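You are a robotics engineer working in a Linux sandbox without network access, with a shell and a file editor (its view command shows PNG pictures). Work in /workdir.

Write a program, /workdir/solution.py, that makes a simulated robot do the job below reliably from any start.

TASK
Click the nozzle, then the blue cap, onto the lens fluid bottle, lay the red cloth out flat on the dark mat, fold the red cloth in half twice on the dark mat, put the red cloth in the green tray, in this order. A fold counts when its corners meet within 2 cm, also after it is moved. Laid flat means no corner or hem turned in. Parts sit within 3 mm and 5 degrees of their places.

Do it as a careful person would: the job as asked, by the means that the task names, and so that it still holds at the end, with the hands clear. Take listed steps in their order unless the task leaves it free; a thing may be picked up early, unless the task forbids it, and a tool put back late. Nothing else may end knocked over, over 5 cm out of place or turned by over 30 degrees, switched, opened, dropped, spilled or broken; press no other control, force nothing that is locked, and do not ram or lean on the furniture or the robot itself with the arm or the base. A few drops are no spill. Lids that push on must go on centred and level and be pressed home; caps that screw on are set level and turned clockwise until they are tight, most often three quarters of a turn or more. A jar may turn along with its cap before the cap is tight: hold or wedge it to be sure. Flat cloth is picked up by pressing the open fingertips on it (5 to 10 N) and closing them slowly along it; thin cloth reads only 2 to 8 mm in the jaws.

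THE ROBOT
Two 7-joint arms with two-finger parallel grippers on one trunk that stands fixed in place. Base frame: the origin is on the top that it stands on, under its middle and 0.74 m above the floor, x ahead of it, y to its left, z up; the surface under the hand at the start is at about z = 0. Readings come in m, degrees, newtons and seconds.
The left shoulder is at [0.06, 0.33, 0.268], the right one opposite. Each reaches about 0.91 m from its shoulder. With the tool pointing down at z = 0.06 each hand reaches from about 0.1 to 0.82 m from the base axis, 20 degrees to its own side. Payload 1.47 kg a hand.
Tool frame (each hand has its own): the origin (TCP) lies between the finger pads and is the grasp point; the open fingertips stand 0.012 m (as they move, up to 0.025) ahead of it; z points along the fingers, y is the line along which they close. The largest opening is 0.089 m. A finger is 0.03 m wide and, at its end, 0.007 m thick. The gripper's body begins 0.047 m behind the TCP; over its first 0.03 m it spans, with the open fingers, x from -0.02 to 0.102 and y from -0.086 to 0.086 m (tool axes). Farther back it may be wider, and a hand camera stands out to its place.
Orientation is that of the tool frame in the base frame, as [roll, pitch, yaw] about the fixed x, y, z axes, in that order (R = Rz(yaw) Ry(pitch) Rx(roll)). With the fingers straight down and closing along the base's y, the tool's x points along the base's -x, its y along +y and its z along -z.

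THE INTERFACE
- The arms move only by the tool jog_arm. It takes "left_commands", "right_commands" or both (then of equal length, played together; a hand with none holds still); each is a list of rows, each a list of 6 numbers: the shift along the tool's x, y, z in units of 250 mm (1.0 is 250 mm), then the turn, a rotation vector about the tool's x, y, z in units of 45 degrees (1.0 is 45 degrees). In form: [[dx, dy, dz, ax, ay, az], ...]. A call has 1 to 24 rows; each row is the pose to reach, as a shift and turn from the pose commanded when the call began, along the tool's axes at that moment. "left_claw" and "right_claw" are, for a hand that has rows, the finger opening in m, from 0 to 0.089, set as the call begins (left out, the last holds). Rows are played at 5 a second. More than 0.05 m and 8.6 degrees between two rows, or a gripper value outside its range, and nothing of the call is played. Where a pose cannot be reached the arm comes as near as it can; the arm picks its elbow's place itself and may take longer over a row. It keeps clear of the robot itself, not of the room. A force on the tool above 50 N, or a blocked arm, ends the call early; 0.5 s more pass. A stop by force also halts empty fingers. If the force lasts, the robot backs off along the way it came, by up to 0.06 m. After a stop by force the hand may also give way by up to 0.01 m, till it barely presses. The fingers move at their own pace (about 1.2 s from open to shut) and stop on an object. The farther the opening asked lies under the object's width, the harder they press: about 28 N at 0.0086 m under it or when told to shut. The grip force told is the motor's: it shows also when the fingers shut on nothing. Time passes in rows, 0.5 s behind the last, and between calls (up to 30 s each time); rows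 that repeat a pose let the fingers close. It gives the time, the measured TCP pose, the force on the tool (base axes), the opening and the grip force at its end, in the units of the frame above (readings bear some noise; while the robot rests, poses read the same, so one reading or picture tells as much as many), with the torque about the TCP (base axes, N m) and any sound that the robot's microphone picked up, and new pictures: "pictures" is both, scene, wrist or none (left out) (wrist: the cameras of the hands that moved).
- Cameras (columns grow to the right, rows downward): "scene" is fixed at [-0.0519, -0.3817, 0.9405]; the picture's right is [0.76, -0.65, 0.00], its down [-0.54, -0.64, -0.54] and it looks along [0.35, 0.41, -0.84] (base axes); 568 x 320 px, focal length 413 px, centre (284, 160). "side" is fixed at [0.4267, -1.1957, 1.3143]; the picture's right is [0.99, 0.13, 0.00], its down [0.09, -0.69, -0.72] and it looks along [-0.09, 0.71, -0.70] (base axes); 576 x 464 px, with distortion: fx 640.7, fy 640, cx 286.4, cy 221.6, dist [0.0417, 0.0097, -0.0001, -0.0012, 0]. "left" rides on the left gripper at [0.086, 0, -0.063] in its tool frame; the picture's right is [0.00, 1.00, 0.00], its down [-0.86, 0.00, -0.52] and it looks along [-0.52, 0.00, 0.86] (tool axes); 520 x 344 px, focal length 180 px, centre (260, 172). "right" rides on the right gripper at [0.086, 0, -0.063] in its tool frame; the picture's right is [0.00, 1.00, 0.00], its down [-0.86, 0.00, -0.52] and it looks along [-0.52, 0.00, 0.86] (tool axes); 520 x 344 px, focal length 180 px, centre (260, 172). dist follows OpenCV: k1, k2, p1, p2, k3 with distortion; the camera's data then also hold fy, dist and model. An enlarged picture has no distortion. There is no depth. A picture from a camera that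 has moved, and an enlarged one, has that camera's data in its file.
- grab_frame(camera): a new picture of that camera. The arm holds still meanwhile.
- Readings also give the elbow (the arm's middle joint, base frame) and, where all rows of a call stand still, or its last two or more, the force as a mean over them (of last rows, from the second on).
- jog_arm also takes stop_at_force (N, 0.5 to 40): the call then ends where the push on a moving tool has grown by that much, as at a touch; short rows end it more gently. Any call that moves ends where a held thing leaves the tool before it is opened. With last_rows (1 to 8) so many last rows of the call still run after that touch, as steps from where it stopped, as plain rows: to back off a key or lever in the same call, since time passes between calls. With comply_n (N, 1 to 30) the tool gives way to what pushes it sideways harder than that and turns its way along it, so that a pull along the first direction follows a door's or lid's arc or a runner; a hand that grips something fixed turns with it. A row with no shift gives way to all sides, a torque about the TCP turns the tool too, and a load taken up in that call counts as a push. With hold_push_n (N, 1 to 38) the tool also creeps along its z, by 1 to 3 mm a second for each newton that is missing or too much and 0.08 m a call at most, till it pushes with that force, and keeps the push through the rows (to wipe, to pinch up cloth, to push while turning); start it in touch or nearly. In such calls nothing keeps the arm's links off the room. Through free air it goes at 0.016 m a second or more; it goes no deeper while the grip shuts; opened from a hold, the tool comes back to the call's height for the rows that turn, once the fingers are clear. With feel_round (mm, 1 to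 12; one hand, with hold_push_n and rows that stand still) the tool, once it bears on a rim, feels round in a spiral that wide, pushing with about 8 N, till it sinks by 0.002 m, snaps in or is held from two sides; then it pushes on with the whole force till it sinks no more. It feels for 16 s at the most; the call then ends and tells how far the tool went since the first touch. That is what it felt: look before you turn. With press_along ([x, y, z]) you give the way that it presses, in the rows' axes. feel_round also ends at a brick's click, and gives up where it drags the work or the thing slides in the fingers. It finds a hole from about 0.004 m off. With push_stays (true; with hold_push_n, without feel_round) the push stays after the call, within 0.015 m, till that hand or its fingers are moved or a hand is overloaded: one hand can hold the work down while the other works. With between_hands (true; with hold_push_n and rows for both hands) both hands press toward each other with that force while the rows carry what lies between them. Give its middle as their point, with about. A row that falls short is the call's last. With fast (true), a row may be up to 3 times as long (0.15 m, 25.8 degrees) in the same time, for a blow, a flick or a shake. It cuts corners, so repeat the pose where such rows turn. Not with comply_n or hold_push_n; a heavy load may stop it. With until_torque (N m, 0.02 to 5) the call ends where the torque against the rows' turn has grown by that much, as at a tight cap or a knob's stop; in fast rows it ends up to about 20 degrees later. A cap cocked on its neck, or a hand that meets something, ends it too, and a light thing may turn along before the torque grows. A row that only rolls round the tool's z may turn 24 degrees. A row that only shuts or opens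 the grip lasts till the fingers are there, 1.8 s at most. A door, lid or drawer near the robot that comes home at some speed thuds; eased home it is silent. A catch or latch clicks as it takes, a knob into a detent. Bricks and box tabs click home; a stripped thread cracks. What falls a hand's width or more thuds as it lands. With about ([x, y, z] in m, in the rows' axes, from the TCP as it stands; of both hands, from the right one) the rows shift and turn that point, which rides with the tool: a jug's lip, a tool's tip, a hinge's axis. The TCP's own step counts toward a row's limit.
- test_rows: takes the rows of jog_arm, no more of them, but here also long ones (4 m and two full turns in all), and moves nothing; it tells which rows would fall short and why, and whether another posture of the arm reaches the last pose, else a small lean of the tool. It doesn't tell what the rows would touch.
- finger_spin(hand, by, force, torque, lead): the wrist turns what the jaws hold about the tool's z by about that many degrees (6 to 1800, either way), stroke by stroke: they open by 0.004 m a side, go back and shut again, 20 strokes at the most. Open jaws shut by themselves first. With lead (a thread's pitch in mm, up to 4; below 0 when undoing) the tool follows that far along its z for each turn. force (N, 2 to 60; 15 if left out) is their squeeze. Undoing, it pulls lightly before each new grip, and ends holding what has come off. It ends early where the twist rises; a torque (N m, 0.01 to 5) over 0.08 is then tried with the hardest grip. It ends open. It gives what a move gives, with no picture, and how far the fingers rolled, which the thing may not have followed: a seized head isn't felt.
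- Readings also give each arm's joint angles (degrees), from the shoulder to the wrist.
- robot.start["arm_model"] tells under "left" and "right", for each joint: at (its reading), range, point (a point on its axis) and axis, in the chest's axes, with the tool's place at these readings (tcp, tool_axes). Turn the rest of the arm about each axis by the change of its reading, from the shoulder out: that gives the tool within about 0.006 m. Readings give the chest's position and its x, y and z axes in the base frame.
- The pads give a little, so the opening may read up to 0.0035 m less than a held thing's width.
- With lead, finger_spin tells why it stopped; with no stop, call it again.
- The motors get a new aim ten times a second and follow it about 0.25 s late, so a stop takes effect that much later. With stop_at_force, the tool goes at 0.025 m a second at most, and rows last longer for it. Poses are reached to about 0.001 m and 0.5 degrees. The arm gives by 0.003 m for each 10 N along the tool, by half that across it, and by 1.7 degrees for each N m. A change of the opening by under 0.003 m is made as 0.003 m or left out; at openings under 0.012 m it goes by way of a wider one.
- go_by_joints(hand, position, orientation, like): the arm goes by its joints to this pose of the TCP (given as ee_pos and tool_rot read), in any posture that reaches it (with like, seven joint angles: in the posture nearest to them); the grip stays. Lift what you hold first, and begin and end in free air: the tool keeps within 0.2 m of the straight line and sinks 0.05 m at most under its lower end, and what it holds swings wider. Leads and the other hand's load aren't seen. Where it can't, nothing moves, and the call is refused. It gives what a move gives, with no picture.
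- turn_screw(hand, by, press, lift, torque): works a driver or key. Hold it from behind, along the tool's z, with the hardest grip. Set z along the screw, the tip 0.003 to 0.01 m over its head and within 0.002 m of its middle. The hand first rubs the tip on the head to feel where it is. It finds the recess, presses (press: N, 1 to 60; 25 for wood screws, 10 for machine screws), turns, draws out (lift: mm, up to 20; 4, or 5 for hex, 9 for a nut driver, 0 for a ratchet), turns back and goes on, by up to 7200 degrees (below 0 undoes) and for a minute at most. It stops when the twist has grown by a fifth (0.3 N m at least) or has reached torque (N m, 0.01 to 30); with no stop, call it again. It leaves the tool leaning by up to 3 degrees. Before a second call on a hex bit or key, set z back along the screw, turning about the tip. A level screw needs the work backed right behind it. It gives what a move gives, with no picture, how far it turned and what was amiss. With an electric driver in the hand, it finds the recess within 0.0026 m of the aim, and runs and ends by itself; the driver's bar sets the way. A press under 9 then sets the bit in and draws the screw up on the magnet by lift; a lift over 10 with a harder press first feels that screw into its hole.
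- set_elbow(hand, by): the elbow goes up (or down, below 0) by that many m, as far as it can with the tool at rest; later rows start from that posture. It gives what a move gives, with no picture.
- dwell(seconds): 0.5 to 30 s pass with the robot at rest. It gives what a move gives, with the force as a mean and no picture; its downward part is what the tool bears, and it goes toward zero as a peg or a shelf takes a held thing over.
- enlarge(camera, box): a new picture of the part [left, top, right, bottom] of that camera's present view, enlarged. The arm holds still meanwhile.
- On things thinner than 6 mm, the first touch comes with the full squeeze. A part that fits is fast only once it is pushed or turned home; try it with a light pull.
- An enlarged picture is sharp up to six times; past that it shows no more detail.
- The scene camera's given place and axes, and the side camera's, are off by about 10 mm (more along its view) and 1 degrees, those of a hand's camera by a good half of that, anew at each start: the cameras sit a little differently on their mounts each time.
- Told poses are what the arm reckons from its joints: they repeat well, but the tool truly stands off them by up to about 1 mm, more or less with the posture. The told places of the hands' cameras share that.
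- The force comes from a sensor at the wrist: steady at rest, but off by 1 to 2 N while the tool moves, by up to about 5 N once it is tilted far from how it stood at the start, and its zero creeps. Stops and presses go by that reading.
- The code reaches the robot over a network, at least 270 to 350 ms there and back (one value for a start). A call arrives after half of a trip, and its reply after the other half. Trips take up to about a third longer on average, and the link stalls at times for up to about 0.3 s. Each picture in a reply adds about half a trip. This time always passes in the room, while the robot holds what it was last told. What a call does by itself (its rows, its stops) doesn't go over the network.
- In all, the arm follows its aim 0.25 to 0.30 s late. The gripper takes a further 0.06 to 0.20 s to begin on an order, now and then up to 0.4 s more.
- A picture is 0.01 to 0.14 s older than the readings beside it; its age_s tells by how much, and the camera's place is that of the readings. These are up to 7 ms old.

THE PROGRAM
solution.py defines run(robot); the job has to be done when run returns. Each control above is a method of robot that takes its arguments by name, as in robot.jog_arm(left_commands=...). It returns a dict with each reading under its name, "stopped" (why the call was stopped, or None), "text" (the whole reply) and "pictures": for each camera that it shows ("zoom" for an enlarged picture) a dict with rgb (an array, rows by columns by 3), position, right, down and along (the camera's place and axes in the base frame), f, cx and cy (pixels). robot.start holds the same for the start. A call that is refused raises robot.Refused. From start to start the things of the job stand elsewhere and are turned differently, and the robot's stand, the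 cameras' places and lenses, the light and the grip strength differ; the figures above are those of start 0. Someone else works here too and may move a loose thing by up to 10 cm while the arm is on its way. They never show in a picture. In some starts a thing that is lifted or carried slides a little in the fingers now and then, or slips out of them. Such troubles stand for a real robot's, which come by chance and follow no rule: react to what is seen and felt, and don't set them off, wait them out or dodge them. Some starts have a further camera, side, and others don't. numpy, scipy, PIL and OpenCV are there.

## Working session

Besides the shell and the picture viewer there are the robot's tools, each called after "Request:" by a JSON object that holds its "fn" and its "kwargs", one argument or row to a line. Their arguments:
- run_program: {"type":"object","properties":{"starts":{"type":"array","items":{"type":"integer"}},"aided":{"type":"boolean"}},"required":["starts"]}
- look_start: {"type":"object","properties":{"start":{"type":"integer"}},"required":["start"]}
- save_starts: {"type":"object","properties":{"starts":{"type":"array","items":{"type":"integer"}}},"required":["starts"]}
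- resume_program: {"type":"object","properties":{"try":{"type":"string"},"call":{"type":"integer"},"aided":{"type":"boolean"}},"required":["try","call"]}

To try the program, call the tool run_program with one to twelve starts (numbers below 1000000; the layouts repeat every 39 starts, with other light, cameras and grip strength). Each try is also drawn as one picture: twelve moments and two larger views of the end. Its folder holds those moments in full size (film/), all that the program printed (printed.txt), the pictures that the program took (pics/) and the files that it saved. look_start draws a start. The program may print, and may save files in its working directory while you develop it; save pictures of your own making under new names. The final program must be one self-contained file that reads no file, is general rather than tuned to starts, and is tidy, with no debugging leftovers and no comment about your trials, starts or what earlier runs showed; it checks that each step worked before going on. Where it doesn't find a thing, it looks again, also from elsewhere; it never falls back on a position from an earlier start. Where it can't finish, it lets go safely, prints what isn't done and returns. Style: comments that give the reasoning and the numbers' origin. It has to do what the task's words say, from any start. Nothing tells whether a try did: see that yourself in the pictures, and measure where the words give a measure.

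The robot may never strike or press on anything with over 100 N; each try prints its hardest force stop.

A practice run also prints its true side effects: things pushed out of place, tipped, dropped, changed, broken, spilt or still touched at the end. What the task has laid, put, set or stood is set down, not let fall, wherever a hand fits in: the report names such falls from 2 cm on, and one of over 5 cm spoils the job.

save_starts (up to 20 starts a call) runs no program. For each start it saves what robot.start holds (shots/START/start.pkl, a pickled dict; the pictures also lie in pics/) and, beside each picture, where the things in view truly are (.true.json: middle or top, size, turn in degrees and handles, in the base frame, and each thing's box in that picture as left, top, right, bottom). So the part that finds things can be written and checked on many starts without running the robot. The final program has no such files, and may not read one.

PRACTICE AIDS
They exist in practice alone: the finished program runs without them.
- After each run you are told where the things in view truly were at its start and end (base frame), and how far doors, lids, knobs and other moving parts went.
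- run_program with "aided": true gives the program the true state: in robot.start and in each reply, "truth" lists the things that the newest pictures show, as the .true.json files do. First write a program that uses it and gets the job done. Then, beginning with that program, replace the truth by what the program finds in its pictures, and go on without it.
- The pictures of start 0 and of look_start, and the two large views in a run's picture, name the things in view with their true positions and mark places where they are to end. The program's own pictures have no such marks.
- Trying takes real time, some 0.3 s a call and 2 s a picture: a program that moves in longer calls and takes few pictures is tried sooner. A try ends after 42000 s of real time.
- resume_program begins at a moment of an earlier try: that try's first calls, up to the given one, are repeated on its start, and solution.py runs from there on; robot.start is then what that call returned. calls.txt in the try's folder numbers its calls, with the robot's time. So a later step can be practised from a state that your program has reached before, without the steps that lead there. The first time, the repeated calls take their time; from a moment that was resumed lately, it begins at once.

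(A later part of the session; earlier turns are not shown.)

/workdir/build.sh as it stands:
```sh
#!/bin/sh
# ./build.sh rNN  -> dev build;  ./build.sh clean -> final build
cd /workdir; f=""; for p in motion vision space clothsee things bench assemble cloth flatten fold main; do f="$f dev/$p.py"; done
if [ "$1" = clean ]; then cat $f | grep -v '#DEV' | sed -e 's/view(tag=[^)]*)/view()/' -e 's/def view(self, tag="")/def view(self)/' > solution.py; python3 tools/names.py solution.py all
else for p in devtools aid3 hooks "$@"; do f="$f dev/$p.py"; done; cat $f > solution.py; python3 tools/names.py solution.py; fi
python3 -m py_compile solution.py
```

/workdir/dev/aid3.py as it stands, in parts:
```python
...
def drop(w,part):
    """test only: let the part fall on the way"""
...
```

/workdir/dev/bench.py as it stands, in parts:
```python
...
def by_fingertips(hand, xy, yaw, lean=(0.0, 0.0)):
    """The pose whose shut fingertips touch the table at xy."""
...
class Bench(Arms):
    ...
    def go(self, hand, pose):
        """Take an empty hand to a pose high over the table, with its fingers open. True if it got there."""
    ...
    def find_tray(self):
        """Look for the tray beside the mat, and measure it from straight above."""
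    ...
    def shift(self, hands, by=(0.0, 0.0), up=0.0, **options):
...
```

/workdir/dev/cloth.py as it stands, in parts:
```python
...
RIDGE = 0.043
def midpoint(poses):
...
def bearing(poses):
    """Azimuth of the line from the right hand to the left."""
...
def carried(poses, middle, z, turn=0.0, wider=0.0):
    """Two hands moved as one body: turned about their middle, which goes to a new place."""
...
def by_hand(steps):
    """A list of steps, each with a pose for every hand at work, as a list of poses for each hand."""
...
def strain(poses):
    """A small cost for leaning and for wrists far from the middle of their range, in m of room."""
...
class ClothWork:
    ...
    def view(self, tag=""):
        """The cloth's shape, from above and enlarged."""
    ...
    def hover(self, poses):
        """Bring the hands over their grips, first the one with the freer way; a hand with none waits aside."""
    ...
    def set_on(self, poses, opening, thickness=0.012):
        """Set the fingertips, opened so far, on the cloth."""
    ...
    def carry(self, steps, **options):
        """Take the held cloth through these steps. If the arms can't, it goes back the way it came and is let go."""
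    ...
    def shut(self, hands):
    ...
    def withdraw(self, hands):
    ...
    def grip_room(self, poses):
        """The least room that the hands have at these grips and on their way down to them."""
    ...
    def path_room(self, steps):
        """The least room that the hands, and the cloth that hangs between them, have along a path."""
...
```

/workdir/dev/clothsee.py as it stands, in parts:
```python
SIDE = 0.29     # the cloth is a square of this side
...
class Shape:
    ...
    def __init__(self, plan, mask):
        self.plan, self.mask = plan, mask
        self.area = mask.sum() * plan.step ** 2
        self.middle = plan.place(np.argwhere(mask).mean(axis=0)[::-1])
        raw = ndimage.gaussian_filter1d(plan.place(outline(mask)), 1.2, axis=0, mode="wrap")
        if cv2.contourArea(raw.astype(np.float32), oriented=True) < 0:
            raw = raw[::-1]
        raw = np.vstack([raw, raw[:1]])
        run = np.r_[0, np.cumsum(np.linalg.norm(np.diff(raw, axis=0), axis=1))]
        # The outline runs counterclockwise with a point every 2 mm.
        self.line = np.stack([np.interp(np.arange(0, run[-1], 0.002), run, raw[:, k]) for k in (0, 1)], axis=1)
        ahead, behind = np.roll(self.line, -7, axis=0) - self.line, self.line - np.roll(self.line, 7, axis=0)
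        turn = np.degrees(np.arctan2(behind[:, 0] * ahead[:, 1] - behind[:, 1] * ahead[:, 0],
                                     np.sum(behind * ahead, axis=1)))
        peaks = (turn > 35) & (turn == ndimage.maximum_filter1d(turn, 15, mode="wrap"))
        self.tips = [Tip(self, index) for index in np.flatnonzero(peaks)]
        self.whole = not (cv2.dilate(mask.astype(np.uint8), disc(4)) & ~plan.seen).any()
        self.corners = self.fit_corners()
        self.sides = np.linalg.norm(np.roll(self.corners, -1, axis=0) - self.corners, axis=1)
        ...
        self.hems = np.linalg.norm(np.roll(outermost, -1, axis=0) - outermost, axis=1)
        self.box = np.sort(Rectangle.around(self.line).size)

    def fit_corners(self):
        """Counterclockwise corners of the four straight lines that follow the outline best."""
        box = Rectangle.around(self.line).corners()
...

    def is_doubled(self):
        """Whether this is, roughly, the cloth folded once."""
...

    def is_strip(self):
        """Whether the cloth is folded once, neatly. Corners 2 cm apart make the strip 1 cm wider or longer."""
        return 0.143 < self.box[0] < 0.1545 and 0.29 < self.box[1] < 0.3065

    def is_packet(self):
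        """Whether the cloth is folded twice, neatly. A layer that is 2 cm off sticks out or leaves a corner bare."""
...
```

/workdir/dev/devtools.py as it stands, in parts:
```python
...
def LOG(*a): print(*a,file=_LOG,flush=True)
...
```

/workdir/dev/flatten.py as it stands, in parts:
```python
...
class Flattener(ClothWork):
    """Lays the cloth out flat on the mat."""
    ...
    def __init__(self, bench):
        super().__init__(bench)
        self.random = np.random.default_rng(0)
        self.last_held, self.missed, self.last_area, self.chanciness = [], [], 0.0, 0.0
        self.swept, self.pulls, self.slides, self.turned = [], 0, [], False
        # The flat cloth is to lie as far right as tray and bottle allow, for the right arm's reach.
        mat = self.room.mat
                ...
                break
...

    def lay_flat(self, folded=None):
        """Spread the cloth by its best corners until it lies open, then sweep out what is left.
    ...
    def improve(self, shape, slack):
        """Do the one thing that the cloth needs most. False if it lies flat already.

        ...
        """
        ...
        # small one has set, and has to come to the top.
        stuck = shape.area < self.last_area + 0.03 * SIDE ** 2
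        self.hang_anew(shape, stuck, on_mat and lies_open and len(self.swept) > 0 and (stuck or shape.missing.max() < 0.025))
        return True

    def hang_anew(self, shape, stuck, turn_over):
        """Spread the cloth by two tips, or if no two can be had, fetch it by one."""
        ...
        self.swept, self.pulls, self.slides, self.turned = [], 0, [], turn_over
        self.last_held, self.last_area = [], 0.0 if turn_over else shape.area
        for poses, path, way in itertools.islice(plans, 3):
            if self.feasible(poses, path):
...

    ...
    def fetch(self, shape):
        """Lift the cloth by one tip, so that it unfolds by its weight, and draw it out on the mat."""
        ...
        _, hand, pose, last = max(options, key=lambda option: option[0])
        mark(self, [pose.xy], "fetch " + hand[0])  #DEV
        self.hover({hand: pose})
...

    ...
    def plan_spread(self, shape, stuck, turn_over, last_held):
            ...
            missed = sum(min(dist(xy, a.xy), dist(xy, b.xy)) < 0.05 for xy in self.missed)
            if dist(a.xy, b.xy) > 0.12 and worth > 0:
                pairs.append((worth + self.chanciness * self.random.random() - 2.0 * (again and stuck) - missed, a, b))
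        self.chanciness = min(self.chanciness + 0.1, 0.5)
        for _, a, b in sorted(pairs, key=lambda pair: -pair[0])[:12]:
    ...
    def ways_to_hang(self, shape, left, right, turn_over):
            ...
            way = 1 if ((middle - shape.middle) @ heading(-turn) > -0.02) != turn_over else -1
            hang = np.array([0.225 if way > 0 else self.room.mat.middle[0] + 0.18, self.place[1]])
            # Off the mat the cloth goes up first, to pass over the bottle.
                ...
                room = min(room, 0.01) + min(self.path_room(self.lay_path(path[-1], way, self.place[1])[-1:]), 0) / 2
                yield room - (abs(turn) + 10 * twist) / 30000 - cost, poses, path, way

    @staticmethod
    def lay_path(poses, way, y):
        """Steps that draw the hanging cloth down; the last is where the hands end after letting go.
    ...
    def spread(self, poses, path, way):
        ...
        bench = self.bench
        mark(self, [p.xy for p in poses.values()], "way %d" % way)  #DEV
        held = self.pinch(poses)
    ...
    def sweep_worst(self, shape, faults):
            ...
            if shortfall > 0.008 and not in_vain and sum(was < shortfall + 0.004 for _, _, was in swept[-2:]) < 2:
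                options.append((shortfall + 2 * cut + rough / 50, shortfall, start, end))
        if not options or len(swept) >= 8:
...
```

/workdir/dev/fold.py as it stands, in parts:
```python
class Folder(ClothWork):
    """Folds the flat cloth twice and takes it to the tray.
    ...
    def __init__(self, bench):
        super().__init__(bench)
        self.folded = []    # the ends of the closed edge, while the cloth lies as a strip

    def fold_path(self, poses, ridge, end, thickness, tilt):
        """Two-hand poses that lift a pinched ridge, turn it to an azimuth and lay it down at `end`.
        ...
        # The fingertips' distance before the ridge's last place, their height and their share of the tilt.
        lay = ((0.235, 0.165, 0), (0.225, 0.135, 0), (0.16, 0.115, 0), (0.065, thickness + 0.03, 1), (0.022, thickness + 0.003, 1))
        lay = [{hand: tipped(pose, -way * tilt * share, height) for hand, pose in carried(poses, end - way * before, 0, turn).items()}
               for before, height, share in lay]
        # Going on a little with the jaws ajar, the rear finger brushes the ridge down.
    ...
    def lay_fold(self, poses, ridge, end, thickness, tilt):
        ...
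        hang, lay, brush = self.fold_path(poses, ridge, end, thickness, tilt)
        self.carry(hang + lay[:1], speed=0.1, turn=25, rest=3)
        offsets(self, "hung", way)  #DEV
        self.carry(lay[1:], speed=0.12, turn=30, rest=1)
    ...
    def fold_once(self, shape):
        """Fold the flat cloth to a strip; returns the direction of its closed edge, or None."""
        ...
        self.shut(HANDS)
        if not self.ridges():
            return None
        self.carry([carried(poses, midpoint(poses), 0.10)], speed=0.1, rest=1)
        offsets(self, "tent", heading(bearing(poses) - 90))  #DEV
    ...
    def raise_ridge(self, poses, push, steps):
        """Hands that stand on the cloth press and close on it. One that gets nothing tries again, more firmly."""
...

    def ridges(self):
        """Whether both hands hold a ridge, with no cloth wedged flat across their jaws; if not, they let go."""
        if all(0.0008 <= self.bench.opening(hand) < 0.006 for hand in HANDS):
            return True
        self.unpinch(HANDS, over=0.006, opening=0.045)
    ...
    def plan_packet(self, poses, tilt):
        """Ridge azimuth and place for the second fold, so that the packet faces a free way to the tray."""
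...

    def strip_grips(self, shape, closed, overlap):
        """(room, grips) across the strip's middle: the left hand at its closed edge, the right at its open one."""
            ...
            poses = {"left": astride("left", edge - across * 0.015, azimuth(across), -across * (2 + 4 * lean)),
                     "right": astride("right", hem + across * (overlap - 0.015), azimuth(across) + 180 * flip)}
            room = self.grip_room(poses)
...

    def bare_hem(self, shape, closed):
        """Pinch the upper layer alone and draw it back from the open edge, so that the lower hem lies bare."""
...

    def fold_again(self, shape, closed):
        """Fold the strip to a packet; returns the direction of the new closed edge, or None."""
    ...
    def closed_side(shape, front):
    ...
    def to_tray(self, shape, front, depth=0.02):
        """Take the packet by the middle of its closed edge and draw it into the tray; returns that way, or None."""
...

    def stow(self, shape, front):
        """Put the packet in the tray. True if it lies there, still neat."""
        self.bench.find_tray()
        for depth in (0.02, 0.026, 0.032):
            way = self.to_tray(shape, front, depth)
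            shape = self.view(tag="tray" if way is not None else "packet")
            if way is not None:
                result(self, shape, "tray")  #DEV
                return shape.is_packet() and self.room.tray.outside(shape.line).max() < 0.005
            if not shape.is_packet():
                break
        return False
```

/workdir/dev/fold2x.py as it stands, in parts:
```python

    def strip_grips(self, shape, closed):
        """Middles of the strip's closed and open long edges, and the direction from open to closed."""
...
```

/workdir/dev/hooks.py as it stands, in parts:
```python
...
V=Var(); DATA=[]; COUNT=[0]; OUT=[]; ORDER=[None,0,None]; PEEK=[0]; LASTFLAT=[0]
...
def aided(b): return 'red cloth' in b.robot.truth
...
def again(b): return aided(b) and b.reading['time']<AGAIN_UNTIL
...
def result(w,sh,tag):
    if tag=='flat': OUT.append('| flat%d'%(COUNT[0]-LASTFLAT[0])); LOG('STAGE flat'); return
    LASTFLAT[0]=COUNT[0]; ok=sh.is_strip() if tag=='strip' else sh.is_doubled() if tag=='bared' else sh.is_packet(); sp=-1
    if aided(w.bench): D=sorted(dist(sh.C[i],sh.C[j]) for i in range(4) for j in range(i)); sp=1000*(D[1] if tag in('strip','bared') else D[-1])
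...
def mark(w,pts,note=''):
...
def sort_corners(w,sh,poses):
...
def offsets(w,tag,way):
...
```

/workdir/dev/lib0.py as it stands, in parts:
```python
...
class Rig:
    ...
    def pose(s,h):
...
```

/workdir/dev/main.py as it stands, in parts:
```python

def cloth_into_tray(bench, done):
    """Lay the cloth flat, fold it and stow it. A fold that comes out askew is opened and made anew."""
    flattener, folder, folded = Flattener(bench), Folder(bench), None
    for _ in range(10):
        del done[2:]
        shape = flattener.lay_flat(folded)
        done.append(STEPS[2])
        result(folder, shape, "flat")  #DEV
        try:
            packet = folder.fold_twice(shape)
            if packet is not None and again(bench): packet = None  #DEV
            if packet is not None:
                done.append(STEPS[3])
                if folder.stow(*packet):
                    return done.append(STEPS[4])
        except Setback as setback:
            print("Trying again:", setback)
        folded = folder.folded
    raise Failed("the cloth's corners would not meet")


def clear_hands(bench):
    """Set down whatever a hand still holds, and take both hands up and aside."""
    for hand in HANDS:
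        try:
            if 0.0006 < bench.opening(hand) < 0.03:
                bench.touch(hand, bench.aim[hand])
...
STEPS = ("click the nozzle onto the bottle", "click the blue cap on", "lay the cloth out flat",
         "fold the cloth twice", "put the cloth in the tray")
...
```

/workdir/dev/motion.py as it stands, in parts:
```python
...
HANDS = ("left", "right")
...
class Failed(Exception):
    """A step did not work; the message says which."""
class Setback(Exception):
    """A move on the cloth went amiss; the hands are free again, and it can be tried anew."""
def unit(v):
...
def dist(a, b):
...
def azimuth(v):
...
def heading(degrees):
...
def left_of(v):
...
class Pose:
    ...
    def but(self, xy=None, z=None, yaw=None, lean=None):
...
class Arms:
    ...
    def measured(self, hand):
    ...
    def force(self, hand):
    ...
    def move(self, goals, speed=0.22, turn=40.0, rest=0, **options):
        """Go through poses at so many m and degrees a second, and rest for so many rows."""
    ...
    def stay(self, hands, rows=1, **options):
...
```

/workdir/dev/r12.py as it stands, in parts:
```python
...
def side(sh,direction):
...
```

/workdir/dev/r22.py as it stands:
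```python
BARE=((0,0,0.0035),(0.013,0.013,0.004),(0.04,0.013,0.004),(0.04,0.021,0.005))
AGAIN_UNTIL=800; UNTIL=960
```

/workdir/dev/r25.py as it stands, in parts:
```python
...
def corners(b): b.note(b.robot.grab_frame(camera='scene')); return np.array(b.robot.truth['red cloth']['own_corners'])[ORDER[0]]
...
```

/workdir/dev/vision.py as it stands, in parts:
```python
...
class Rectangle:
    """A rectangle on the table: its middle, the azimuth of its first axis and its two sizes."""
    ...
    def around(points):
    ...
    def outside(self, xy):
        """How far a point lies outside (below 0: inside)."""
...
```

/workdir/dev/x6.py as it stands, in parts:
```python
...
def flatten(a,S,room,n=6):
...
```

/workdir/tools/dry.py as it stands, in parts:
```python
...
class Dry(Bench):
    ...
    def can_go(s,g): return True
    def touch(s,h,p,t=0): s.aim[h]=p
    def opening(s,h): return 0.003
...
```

```bash
cd /workdir; cp dev/fold.py dev/fold_v11.py; cp dev/flatten.py dev/flatten_v8.py; cp dev/main.py dev/main_v1.py; cp dev/clothsee.py dev/clothsee_v1.py
python3 - <<'E'
import re
p='dev/fold.py'; s=open(p).read()
a=s.index('    def bare_hem('); b=s.index('    def fold_again(')
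s=s[:a]+s[b:]
s=s.replace('''        lay = ((0.235, 0.165, 0), (0.225, 0.135, 0), (0.16, 0.115, 0), (0.065, thickness + 0.03, 1), (0.022, thickness + 0.003, 1))
''','''        lay = ((0.235, 0.165, 0), (0.225, 0.135, 0), (0.16, 0.115, 0), (0.065, thickness + 0.03, 1), (0.022, thickness + 0.003, 1))
        lay = lay_variant(thickness)  #DEV
''')
s=s.replace('''        self.carry(hang + lay[:1], speed=0.1, turn=25, rest=3)
''','''        hang = trial_lays(self, poses, ridge, end, thickness, tilt, hang)  #DEV
        self.carry(hang + lay[:1], speed=0.1, turn=25, rest=3)
''')
s=s.replace('''        self.folded = []    # the ends of the closed edge, while the cloth lies as a strip
''','''        self.loose = []     # where the cloth's own corners lie while it is folded
''')
s=s.replace('''        if not self.ridges():
            return None
        self.carry([carried(poses, midpoint(poses), 0.10)]''','''        if not self.ridges():
            return None
        self.carry([carried(poses, midpoint(poses), 0.10)]''')
s=s.replace('''    def ridges(self):
        """Whether both hands hold a ridge, with no cloth wedged flat across their jaws; if not, they let go."""
        if all(0.0008 <= self.bench.opening(hand) < 0.006 for hand in HANDS):
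''','''    def ridges(self, least=0.0008):
        """Whether both hands hold a ridge, the right one at least so thick. If not, they let go.

        From 6 mm on, a piece of cloth is wedged flat across the jaws.
        """
        if 0.0008 <= self.bench.opening("left") < 0.006 and least <= self.bench.opening("right") < 0.006:
''')
s=s.replace('''    def strip_grips(self, shape, closed, overlap):''','''    def strip_grips(self, shape, closed):''')
s=s.replace("hem + across * (overlap - 0.015)","hem + across * 0.013")
a=s.index('    def fold_again('); b=s.index('    @staticmethod\n    def closed_side')
s=s[:a]+'''    def fold_again(self, shape, closed, least):
        """Fold the strip to a packet; returns the direction of the new closed edge, or None if the grip was poor."""
        room, poses = self.strip_grips(shape, closed)
        plan = next(filter(None, (self.plan_packet(poses, tilt) for tilt in (40, 25, 15, 0))), None)
        LOG("FOLD2", "room %.3f" % room, "lean", [p.lean.round() for p in poses.values()], "ridge %.0f" % bearing(poses)); sort_corners(self, shape, poses)  #DEV
        if room < -0.003 or plan is None:
            raise Setback("the hands have no room at the strip")
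        mark(self, [p.xy for p in poses.values()], "fold2")  #DEV
        self.hover(poses)
        self.set_on(poses, RIDGE)
        self.raise_ridge(poses, 7, 3)
        self.shut(HANDS)
        if not self.ridges(least):
            return None
        self.carry([carried(poses, midpoint(poses), 0.085)], speed=0.08, rest=1)
        offsets(self, "tent", heading(bearing(poses) - 90))  #DEV
        return self.lay_fold(poses, *plan)

    def view_strip(self, closed):
        shape = self.view(tag="strip")
        self.loose = list(np.roll(shape.corners, -self.closed_side(shape, closed), axis=0)[2:])
        return shape

    def view_packet(self, front):
        shape = self.view(tag="packet")
        # The hems that the right hand held lie on the packet's right side, as it faces forward.
        self.loose = [min(shape.corners, key=lambda corner: corner @ (front + left_of(front)))]
        return shape

    def fold_twice(self, shape):
        """Fold the flat cloth to a packet; returns its shape and the direction of its closed edge."""
        self.loose = []
        closed = self.fold_once(shape)
        if closed is None:
            raise Setback("the first fold could not be picked up")
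        for count in range(12):
            shape = self.view_strip(closed)
            result(self, shape, "strip" if count == 0 else "again")  #DEV
            if count == 0 and shape.is_strip(): probe_data(self, shape, (-25, 22, 34, 80))  #DEV
            if not shape.is_strip(0.004 if count else 0.0):
                raise Setback("the first fold is askew")
            # Often the jaws squeeze the inner layer out of the ridge at the open edge. Both layers
            # read 3.4 mm or more; with less the ridge is let down again and pinched anew.
            front = self.fold_again(shape, closed, 0.0034 if count < 9 else 0.0024)
            if front is not None:
                return self.view_packet(front), front
        raise Setback("the jaws would not take both layers of the strip")

'''+s[b:]
a=s.index('    def stow(')
s=s[:a]+'''    def stow(self, shape, front):
        """Put the packet in the tray; returns its shape there."""
        self.bench.find_tray()
        for depth in (0.02, 0.026, 0.032):
            way = self.to_tray(shape, front, depth)
            shape = self.view_packet(front if way is None else way)
            if way is not None:
                result(self, shape, "tray")  #DEV
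                return shape
        raise Setback("the packet could not be picked up")
'''
open(p,'w').write(s)

p='dev/clothsee.py'; s=open(p).read()
s=s.replace('''    def is_strip(self):''','''    def is_strip(self, slack=0.0):''')
s=s.replace("return 0.143 < self.box[0] < 0.1545 and 0.29 < self.box[1] < 0.3065","return 0.143 < self.box[0] < 0.1545 + slack and 0.29 - 2 * slack < self.box[1] < 0.3065 + slack")
open(p,'w').write(s)

p='dev/main.py'; s=open(p).read()
a=s.index('def cloth_into_tray'); b=s.index('def clear_hands')
s=s[:a]+'''def cloth_into_tray(bench, done):
    """Lay the cloth flat, fold it and stow it. A fold that comes out askew is opened and made anew."""
    flattener, folder = Flattener(bench), Folder(bench)
    for _ in range(10):
        del done[2:]
        shape = flattener.lay_flat(folder.loose)
        done.append(STEPS[2])
        result(folder, shape, "flat")  #DEV
        try:
            shape, front = folder.fold_twice(shape)
            result(folder, shape, "packet")  #DEV
            if shape.box[1] < 0.175: probe_data(folder, shape, (-25, 14, 22, 30, 40, 80))  #DEV
            if not shape.is_packet():
                raise Setback("the second fold is askew")
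            done.append(STEPS[3])
            shape = folder.stow(shape, front)
            if not shape.is_packet() or bench.room.tray.outside(shape.line).max() > 0.005:
                raise Setback("the packet has slipped on its way to the tray")
            if again(bench): raise Setback("again")  #DEV
            return done.append(STEPS[4])
        except Setback as setback:
            print("Trying again:", setback)
    raise Failed("the cloth's corners would not meet")


'''+s[b:]
open(p,'w').write(s)
E
grep -n "def \|^class " dev/flatten.py; sed -n 1,45p dev/aid3.py | cut -c1-300; sed -n 1,40p dev/devtools.py | cut -c1-200
```

```text
3:def grips_at(shape, tip, toward):
24:def pair_worth(shape, a, b):
34:def hem_pairs(shape, corner):
51:class Flattener(ClothWork):
56:    def __init__(self, bench):
70:    def lay_flat(self, folded=None):
88:    def improve(self, shape, slack):
118:    def hang_anew(self, shape, stuck, turn_over):
128:    def slide(self, shape, by):
154:    def feasible(self, poses, path):
162:    def fetch(self, shape):
189:    def draw_out(self, hand, yaw):
208:    def plan_spread(self, shape, stuck, turn_over, last_held):
226:    def stances(self, shape, hand, tip, toward):
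235:    def ways_to_hang(self, shape, left, right, turn_over):
268:    def lay_path(poses, way, y):
277:    def pull_taut(self):
286:    def spread(self, poses, path, way):
315:    def faults(self, shape):
320:    def sweep_worst(self, shape, faults):
351:    def sweep(self, pin, start, end, middle):
377:    def square_up(self, shape):

NAMES={'bottle':'lens fluid bottle','nozzle':'white dropper nozzle','blue cap':'blue dropper cap'}
def tr(b,name):
    t=b.robot.truth.get(name); return t and (t['centre'],t['yaw'],t['tilt'])
SEEN=[]; DROPS={}
def saw(w,part,tag,close,sight):
    b=w.bench; t=b.robot.truth.get(NAMES[part.name]); n=len(SEEN); foot,share,axis=sight.foot,sight.share,sight.axis
    c=foot+axis*(0.037 if part.name=='bottle' else part.height/2)
    e=(c-t['centre'])*1000 if t else np.zeros(3); R=b.measured('right').R
    LOG('SAW',n,part.name,tag,'z%.2f'%close.position[2],'share %.2f %.2f'%(share,sight.score),'err',e.round(1),'axis',round(np.degrees(np.arccos(axis[2]))),round(azimuth(axis)),'true',t and t['tilt'])
    SEEN.append(dict(part=part.name,tag=tag,pic=close.data,mount=b.mounts['right'],truth=t,foot=foot,axis=axis,pose=(b.measured('right').p,R)))
    im=np.ascontiguousarray(close.rgb[:,:,::-1])
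    for p in part.silhouette(close,foot,axis)[0][::3]: cv2.circle(im,tuple(np.rint(p).astype(int).tolist()),1,(0,0,255),-1)
    cv2.imwrite(f'a_{n:03d}{tag}{share:.2f}.jpg',im)
def check(w,tag):
    b=w.bench; T=b.robot.truth
    if not T: LOG('CHECK',tag,'snaps',b.snaps); return
    b.note(b.robot.grab_frame(camera='right'))
    B=np.array(T[NAMES['bottle']]['centre'])*(1,1,0)
    LOG('CHECK',tag,'snaps',b.snaps,'B',B[:2],T[NAMES['bottle']]['tilt'],*[(((T[NAMES[n]]['centre']-B)*1000).round().tolist(),T[NAMES[n]]['tilt']) for n in ('nozzle','blue cap') if NAMES[n] in T])
def drop(w,part):
    """test only: let the part fall on the way"""
    if not DROPS.get(part.name): return
    DROPS[part.name]-=1; b=w.bench; rs=np.random.RandomState(variant(b.robot)+DROPS[part.name]+len(part.name)); a=b.aim['right']
    B=b.room.things['bottle']; xy=B+unit(np.array([.27,.03])-B)*.1
    b.move({'right':within_reach('right',a.but(xy=xy,z=.14,lean=heading(a.yaw)*rs.uniform(25,50)))}); b.stay(['right'],claw=.045); LOG('DROPPED')
def peek(w,tag,hand='right'):
    if ORDER[1]!=2: return
    b=w.bench; pic=b.picture(hand); pose=b.measured(hand)
    box=pose.p+np.array(list(itertools.product((0.015,),(-0.055,0.055),(-0.012,0.075))))@pose.R.T
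    z=b.close_up(hand,pic,box,0); PEEK[0]+=1; cv2.imwrite(f'p_{PEEK[0]:03d}_{tag}.jpg',z.rgb[:,:,::-1])
    DATA.append(dict(tag='peek_'+tag,n=PEEK[0],pic=z.data,mount=b.mounts[hand],truth=b.robot.truth['red cloth'],pose=(pose.p,pose.R)))
PEEK=[0]

# ---------------------------------------------------------------- dev only
import time, json, pickle, traceback
np.set_printoptions(precision=4, suppress=True, linewidth=200)
_LOG=open('log.txt','w'); _T0=time.time()
def LOG(*a): print(*a,file=_LOG,flush=True)
def extra(r):
    return ' / '.join(l for l in r['text'].split('\n') if not l.startswith(('time','left_','right_','chest')) and 'joints allow' not in l)
class Spy:
    """wraps robot: logs each call, keeps truth"""
    def __init__(s,robot):
        s._r=robot; s.start=robot.start; s.Refused=robot.Refused; s.truth={}; s.n=0; s._t(robot.start)
    def _t(s,r):
        for t in r.get('truth') or []: s.truth[t['name']]=t
    def __getattr__(s,name):
        f=getattr(s._r,name)
        def g(**kw):
            r=f(**kw); s._t(r); s.n+=1
            if name in ('jog_arm','go_by_joints','dwell','set_elbow'):
                hs=[h for h in HANDS if h+'_commands' in kw or kw.get('hand')==h] or HANDS
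                o={k:v for k,v in kw.items() if not k.endswith('commands') and k not in ('like','orientation','position')}
                LOG(f"  #{s.n} {name} t{r['time']} real{time.time()-_T0:.0f}",o,*[f"| {h[0]} n{len(kw.get(h+'_commands',[]))} {r[h+'_ee_pos']} F{r[h+'_contact_force']} w{r[h+'_grip_width']} g{r[h+'_gr
            return r
        return g
def truecloth(a,tag=''):
    a.note(a.robot.grab_frame(camera='scene')) if 'red cloth' not in a.robot.truth or tag!='nopic' else None
    t=a.robot.truth['red cloth']; LOG(tag,'CLOTH',t['own_corners'],'open',t['lies_open'],'top',t['top_z']); return np.array(t['own_corners'])
def project(pic,P):
    d=np.asarray(P,float)-pic['position']; z=d@pic['along']
    return np.stack([pic['cx']+pic['f']*(d@pic['right'])/z, pic['cy']+pic['f']*(d@pic['down'])/z],-1)
def snap(a,cam,P=None,zoom=1,name=None):
    pic=a.note(a.robot.grab_frame(camera=cam))['pictures'][cam]
    if P is not None:
        u,v=project(pic,P); H,W=pic['rgb'].shape[:2]; w,h=W/zoom,H/zoom
        l=np.clip(u-w/2,0,W-w); t=np.clip(v-h/2,0,H-h)
        pic=a.robot.enlarge(camera=cam,box=[int(l),int(t),int(l+w),int(t+h)])['pictures']['zoom']
    if name: cv2.imwrite(f'v_{name}.png',pic['rgb'][:,:,::-1])
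    return pic
def variant(robot):
    return int(abs(robot.start['right_ee_pos'][0]*1e4+robot.start['left_ee_pos'][1]*1e4))
```

```bash
cd /workdir; grep -n "loose\|folded" dev/fold.py dev/main.py dev/flatten.py | cut -c1-170; sed -n 1,22p dev/flatten.py
```

```text
dev/fold.py:12:        self.loose = []     # where the cloth's own corners lie while it is folded
dev/fold.py:182:        self.loose = list(np.roll(shape.corners, -self.closed_side(shape, closed), axis=0)[2:])
dev/fold.py:188:        self.loose = [min(shape.corners, key=lambda corner: corner @ (front + left_of(front)))]
dev/fold.py:193:        self.loose = []
dev/main.py:8:        shape = flattener.lay_flat(folder.loose)
dev/flatten.py:70:    def lay_flat(self, folded=None):
dev/flatten.py:73:        After a fold that failed, it is spread anew in any case, and not by the places given as folded.
dev/flatten.py:76:        self.last_held, self.missed, self.last_area, self.chanciness = [], list(folded or []), 0.0, 0.0
dev/flatten.py:80:                if count == 0 and folded is not None:
dev/flatten.py:112:        # What sweeping leaves is folded under. A large flap falls open when the cloth hangs; a
dev/flatten.py:339:            # The finger starts behind the free edge of anything that is folded back, as far as the
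dev/flatten.py:378:        """Pull the shorter diagonal out: a woven cloth keeps a skew, which would part the folded corners."""


def grips_at(shape, tip, toward):
    """Places to pinch a tip, each with the azimuth of the ridge that the jaws will raise; the best first."""
    arms = sorted(tip.arms, key=lambda arm: -arm @ toward)
    if 72 < tip.angle < 108 and (tip.chance > 0.3 or shape.is_doubled()):
        # A square corner is taken just inside one hem, best with the ridge along the line that will be
        # pulled taut; a tab stays under the outer finger, which later draws the ridge out again.
        # So near the hems the jaws would take both layers of a doubled cloth; farther in they take the top one.
        inset = 0.016 * shape.is_doubled()
        grips = [(tip.xy + along * (0.013 + inset) + across * (0.031 + inset), azimuth(-along))
                 for along, across in (arms, arms[::-1])]
        grips = [grip for grip in grips if shape.depth(grip[0]) > 0.007]
        if grips:
            return grips
    # Otherwise go in toward the bulk of the cloth nearby: a crease made close to a corner stays as a dog-ear.
    cloth = shape.plan.place(np.argwhere(shape.mask)[::5, ::-1])
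    inward = unit(cloth[np.linalg.norm(cloth - tip.xy, axis=1) < 0.06].mean(axis=0) - tip.xy)
    if tip.angle > 140:
        return [(tip.xy + inward * 0.031, azimuth(inward) + 90 + turn) for turn in (0, 30, -30)]
    return [(tip.xy + inward * 0.045, azimuth(-inward) + turn) for turn in (0, 35, -35)]
```

```bash
cd /workdir; python3 - <<'E'
p='dev/flatten.py'; s=open(p).read()
def rep(a,b):
    global s
    assert s.count(a)==1,a
    s=s.replace(a,b)
rep('''    if 72 < tip.angle < 108 and (tip.chance > 0.3 or shape.is_doubled()):''','''    if 72 < tip.angle < 108 and (tip.chance > 0.3 or shape.layered):''')
rep('''        # So near the hems the jaws would take both layers of a doubled cloth; farther in they take the top one.
        inset = 0.016 * shape.is_doubled()
''','''        # So near the hems the jaws would take all layers of a folded cloth; farther in they take the top one.
        inset = 0.016 * shape.layered
''')
rep('''    if tip.angle > 140:
        return [(tip.xy + inward * 0.031, azimuth(inward) + 90 + turn) for turn in (0, 30, -30)]
    return [(tip.xy + inward * 0.045, azimuth(-inward) + turn) for turn in (0, 35, -35)]
''','''    if tip.angle > 140:
        return [(tip.xy + inward * (0.031 + 0.016 * shape.layered), azimuth(inward) + 90 + turn) for turn in (0, 30, -30)]
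    return [(tip.xy + inward * (0.045 + 0.016 * shape.layered), azimuth(-inward) + turn) for turn in (0, 35, -35)]
''')
rep('''        self.last_held, self.missed, self.last_area, self.chanciness = [], [], 0.0, 0.0
        self.swept, self.pulls, self.slides, self.turned = [], 0, [], False
        # The flat''','''        self.last_held, self.missed, self.areas, self.chanciness = [], [], [], 0.0
        self.swept, self.pulls, self.slides, self.turned = [], 0, [], False
        # The flat''')
a=s.index('    def lay_flat('); b=s.index('    def improve(')
s=s[:a]+'''    def lay_flat(self, loose):
        """Spread the cloth by its best corners until it lies open, then sweep out what is left.

        After a fold that failed, `loose` tells where the cloth's own corners lie.
        """
        self.swept, self.pulls, self.slides, self.turned = [], 0, [], False
        self.last_held, self.missed, self.areas, self.chanciness = [], [], [], 0.0
        for count in range(self.ROUNDS):
            shape = self.view(tag="flat")
            try:
                if count == 0 and loose and shape.area < 0.6 * SIDE ** 2:
                    self.unfold(shape, loose)
                elif not self.improve(shape, 0.0001 * max(count - 15, 0)):
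                    return shape
            except Setback as setback:
                print("Trying again:", setback)
        raise Failed("the cloth would not lie flat")

    def unfold(self, shape, loose):
        """Lift a strip by the top layer at its two loose corners, or a packet at its one."""
        shape.layered = True
        for tip in shape.tips:
            tip.chance = np.exp(-min(dist(tip.xy, xy) for xy in loose) / 0.06)
        if len(loose) == 2:
            self.hang_anew(shape, False, False)
        else:
            self.fetch(shape)

'''+s[b:]
rep('''        stuck = shape.area < self.last_area + 0.03 * SIDE ** 2
        self.hang_anew(shape, stuck, on_mat and lies_open and len(self.swept) > 0 and (stuck or shape.missing.max() < 0.025))
        return True
''','''        area = shape.area / SIDE ** 2
        stuck = any(area < before + 0.03 for before in self.areas[-1:])
        self.areas.append(area)
        if area < 0.6 and len(self.areas) > 2 and max(self.areas[-2:]) < max(self.areas[:-2]) + 0.03:
            # Twice in vain: the hands keep taking several layers at once. Hung from one layer, the others drop.
            shape.layered, self.areas = True, []
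            self.fetch(shape)
        else:
            has_set = on_mat and lies_open and len(self.swept) > 0 and (stuck or shape.missing.max() < 0.025)
            self.hang_anew(shape, stuck, has_set and not self.turned)
        return True
''')
rep('''        self.last_held, self.last_area = [], 0.0 if turn_over else shape.area
''','''        self.last_held = []
''')
rep('''            if dist(a.xy, b.xy) > 0.12 and worth > 0:
                pairs.append((worth + self.chanciness * self.random.random() - 2.0 * (again and stuck) - missed, a, b))
''','''            # Tips on the robot's side would have the cloth drawn toward it, where the arms are cramped.
            cramped = shape.area > 0.5 * SIDE ** 2 and unit(shape.middle - (a.xy + b.xy) / 2)[0] > 0.4 and not turn_over
            if dist(a.xy, b.xy) > 0.12 and worth > 0:
                doubts = 2.0 * (again and stuck) + missed + 0.7 * cramped
                pairs.append((worth + self.chanciness * self.random.random() - doubts, a, b))
''')
rep('''            hang = np.array([0.225 if way > 0''','''            if turn_over and way < 0:
                continue
            hang = np.array([0.225 if way > 0''')
rep('''                yield room - (abs(turn) + 10 * twist) / 30000 - cost, poses, path, way''','''                yield room + way / 300 - (abs(turn) + 10 * twist) / 30000 - cost, poses, path, way''')
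rep('''                options.append((shortfall + 2 * cut + rough / 50, shortfall, start, end))''','''                # Turning over leaves the strip that was held lying back on the far side.
                options.append((shortfall + 2 * cut + rough / 50 + 0.02 * self.turned * way[0], shortfall, start, end))''')
rep('''        mark(self, [p.xy for p in poses.values()], "way %d" % way)  #DEV''','''        mark(self, [p.xy for p in poses.values()], "way %d" % way); LOG("WAY", way)  #DEV''')
rep('''        mark(self, [pose.xy], "fetch " + hand[0])  #DEV''','''        mark(self, [pose.xy], "fetch " + hand[0]); LOG("FETCH", hand)  #DEV''')
open(p,'w').write(s)

p='dev/clothsee.py'; s=open(p).read()
rep('''        self.box = np.sort(Rectangle.around(self.line).size)
''','''        self.box = np.sort(Rectangle.around(self.line).size)
        # Whether the cloth lies folded: here only if it is, roughly, a strip.
        self.layered = 0.11 < self.box[0] < 0.19 and 0.25 < self.box[1] < 0.33 and self.area > 0.8 * self.box.prod()
''')
a=s.index('    def is_doubled('); b=s.index('    def is_strip(')
s=s[:a]+s[b:]
open(p,'w').write(s)

p='dev/hooks.py'; s=open(p).read()
rep("ok=sh.is_strip() if tag=='strip' else sh.is_doubled() if tag=='bared' else sh.is_packet()","ok=sh.is_strip() if tag=='strip' else sh.is_strip(0.004) if tag=='again' else sh.is_packet()")
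s=s.replace("'bared'","'again'")
s+='''
LAYS={'A':((0.235,0.165,0),(0.225,0.135,0),(0.16,0.115,0),(0.065,0.03,1),(0.022,0.003,1)),
      'B':((0.235,0.165,1),(0.225,0.13,1),(0.16,0.11,1),(0.065,0.03,1),(0.022,0.003,1)),
      'C':((0.235,0.165,1.6),(0.225,0.125,1.6),(0.16,0.105,1.6),(0.065,0.03,1.35),(0.022,0.003,1)),
      'E':((0.235,0.165,0),(0.225,0.135,0),(0.16,0.12,0),(0.145,0.11,1.6),(0.065,0.03,1.35),(0.022,0.003,1))}
TRIALS=''; V.now['lay']='A'
def lay_variant(th):
    L=LAYS[V.now['lay']]; return [(a,h+th*(k>=len(L)-2),t) for k,(a,h,t) in enumerate(L)]
def trial_lays(fo,poses,ridge,end,th,tilt,hang0):
    b=fo.bench
    if not (TRIALS and aided(b) and ORDER[1]==2): return hang0
    way=heading(ridge-90); keep=V.now['lay']; fo.carry(hang0,speed=0.1,turn=25,rest=2); k=V.seed%len(TRIALS)
    for name in TRIALS[k:]+TRIALS[:k]:
        V.now['lay']=name; hang,lay,brush=fo.fold_path(poses,ridge,end,th,tilt); room=fo.path_room(lay)
        if room<0 or not b.can_go(by_hand(lay)): LOG('LAY',name,'no room %.3f'%room); continue
        fo.carry(lay[:1],speed=0.1,turn=25,rest=3); offsets(fo,'h'+name,way); fo.carry(lay[1:],speed=0.12,turn=30,rest=1); offsets(fo,'l'+name,way)
        fo.carry([carried(hang[-1],end-way*0.05,0.11),carried(hang[-1],end-way*0.08,0.20),hang[-1]],speed=0.12,turn=30,rest=2)
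    V.now['lay']=keep; return hang0[-1:]
def probe_data(fo,shape,depths):
    b=fo.bench
    for corner in fo.loose:
        d=unit(corner-shape.middle); k=int(np.argmin(np.linalg.norm(shape.corners-corner,axis=1)))
        e,u=unit(shape.corners[k]-shape.corners[k-1]),unit(shape.corners[k]-shape.corners[(k+1)%4]); d=unit(e+u)
        near=shape.line[np.linalg.norm(shape.line-corner,axis=1)<0.06]; tip=np.linalg.solve(np.array([e,u]),[(near@e).max(),(near@u).max()])
        C=sorted(shape.C,key=lambda q:dist(q[:2],tip))[:4//len(fo.loose)]
        opts=[]
        for hand,flip in itertools.product(HANDS,(90,-90)):
            P=[by_fingertips(hand,tip-d*(c/1414-0.007),azimuth(d)+flip) for c in depths]
            opts.append((min(min(fo.grip_room({hand:p}) for p in P),0.01)-10*strain({hand:P[0]}),hand,P))
        room,hand,P=max(opts,key=lambda o:o[0])
        if room<-0.003: LOG('PROBE no room'); continue
        fo.hover({hand:P[0]}); b.move({hand:P[0].but(z=0.045)},claw=0.0,rest=3); out=[]
        for c,p in zip(depths,P):
            b.move({hand:p.but(z=0.04)},speed=0.08,rest=1); b.touch(hand,p); r=[c]
            for F in (0,3,8):
                b.stay([hand],4,**(dict(hold_push_n=F) if F else {})); r+=[float(round(b.measured(hand).z*1000,1)),float(round(b.force(hand)[2],1))]
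            out.append(tuple(r)); b.shift([hand],up=0.016,speed=0.08)
        LOG('PROBE',hand,'lean',P[0].lean.round(),'in',[(round(1000*(tip-q[:2])@e),round(1000*(tip-q[:2])@u)) for q in C],'z',out); fo.withdraw([hand])
'''
open(p,'w').write(s)
open('dev/r22.py','w').write("TRIALS='ABCE'\nAGAIN_UNTIL=900; UNTIL=1150\n")
E
cat tools/flow.py; ./build.sh r22
```

```text
import sys,glob,re
for d in sorted(glob.glob(f'/workdir/runs/{sys.argv[1]}*'),key=lambda d:(len(d),d)):
    o=[]
    for l in open(d+'/log.txt'):
        w=l.split()
        if not w: continue
        if w[0]=='LOOK': o.append('| %.2f'%float(w[w.index('open')+1]))
        elif w[0]=='PAIR': o.append('p'+w[1][0]+w[2][0]+('o' if w[-1]=='True' else ''))
        elif w[0]=='SWEEP': o.append('x' if float(w[2])<0 else 'sw')
        elif w[0]=='PINCH': o.append('('+' '.join('%.0f'%(float(x)*1e4) for x in re.findall(r"t', ([0-9.]+)",l))+')')
        elif w[0]=='TAUT': o.append('t'+w[1][2:4])
        elif w[0]=='PICK' and w[1] in('first','deep'): o.append(w[2])
        elif w[0]=='PICK' and w[1]=='pre': o.append('P' if w[2]=='1' else 'L')
        elif w[0]=='EXC': o.append('EXC')
        elif w[0]=='STAGE': o.append('<'+' '.join(w[1:])+'>')
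    print(d.split('start')[1]+':',re.sub(r'(x ){2,}','xx ',' '.join(o)))
```

```bash
cd /workdir; sed -i "s/        elif w\[0\]=='EXC'/        elif w[0]=='WAY': o.append('+' if w[1]=='1' else '-')\n        elif w[0]=='FETCH': o.append('F')\n        elif w[0]=='SLIDE': o.append('sl')\n        elif w[0]=='EXC'/; s/o.append('<'+' '.join(w\[1:\])+'>')/o.append('<'+w[1][0].upper()+(w[3]+'!'*(w[4]=='False') if len(w)>3 else '')+'>')/; s/o.append('| %.2f'%float(w\[w.index('open')+1\]))/o.append('|%.0f'%(100*(float(w[w.index('open')+1]) or float(w[w.index('area')+1])*.96)))/" tools/flow.py; python3 tools/flow.py 051 | head -2 | cut -c1-300
```

```text
1: |29 p3h (24 19) t18 |39 p32 (19 19) t25 |84 x sl |94 x sl |94 p01 (19 19) t27 |96 sw |98 sw |100 <F> (19 19) |51 <S5> (24 17) |28 <P96!> |28 pNh (29 19) t11 |31 p0h (41 31) t12 |34 p3h (19 17) t11 |38 p13 (19 108) t33 |39 pN0 (24 19) t22 |68 p12 (19 19) t26 |96 <F> (19 24) |51 <S17> (19) |50 <B26
2: |29 p3h (84 15) t17 |57 p30 (21 21) t25 |92 sw |96 sw |98 <F> (21 21) |51 <S7> (21) |50 <B24> (36 15) |31 <P93!> |31 p2h (0 21) (40) t12 |40 p32 (36 21) t23 |40 p2h (29 21) t19 |39 p3h (25 25) t17 |39 p32 (29 25) t24 |36 p0h (21 51) t12 |35 p02 (21 25) t33 |48 p2N (8 21) t19 |31 pNh (36 47) t11 |
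```

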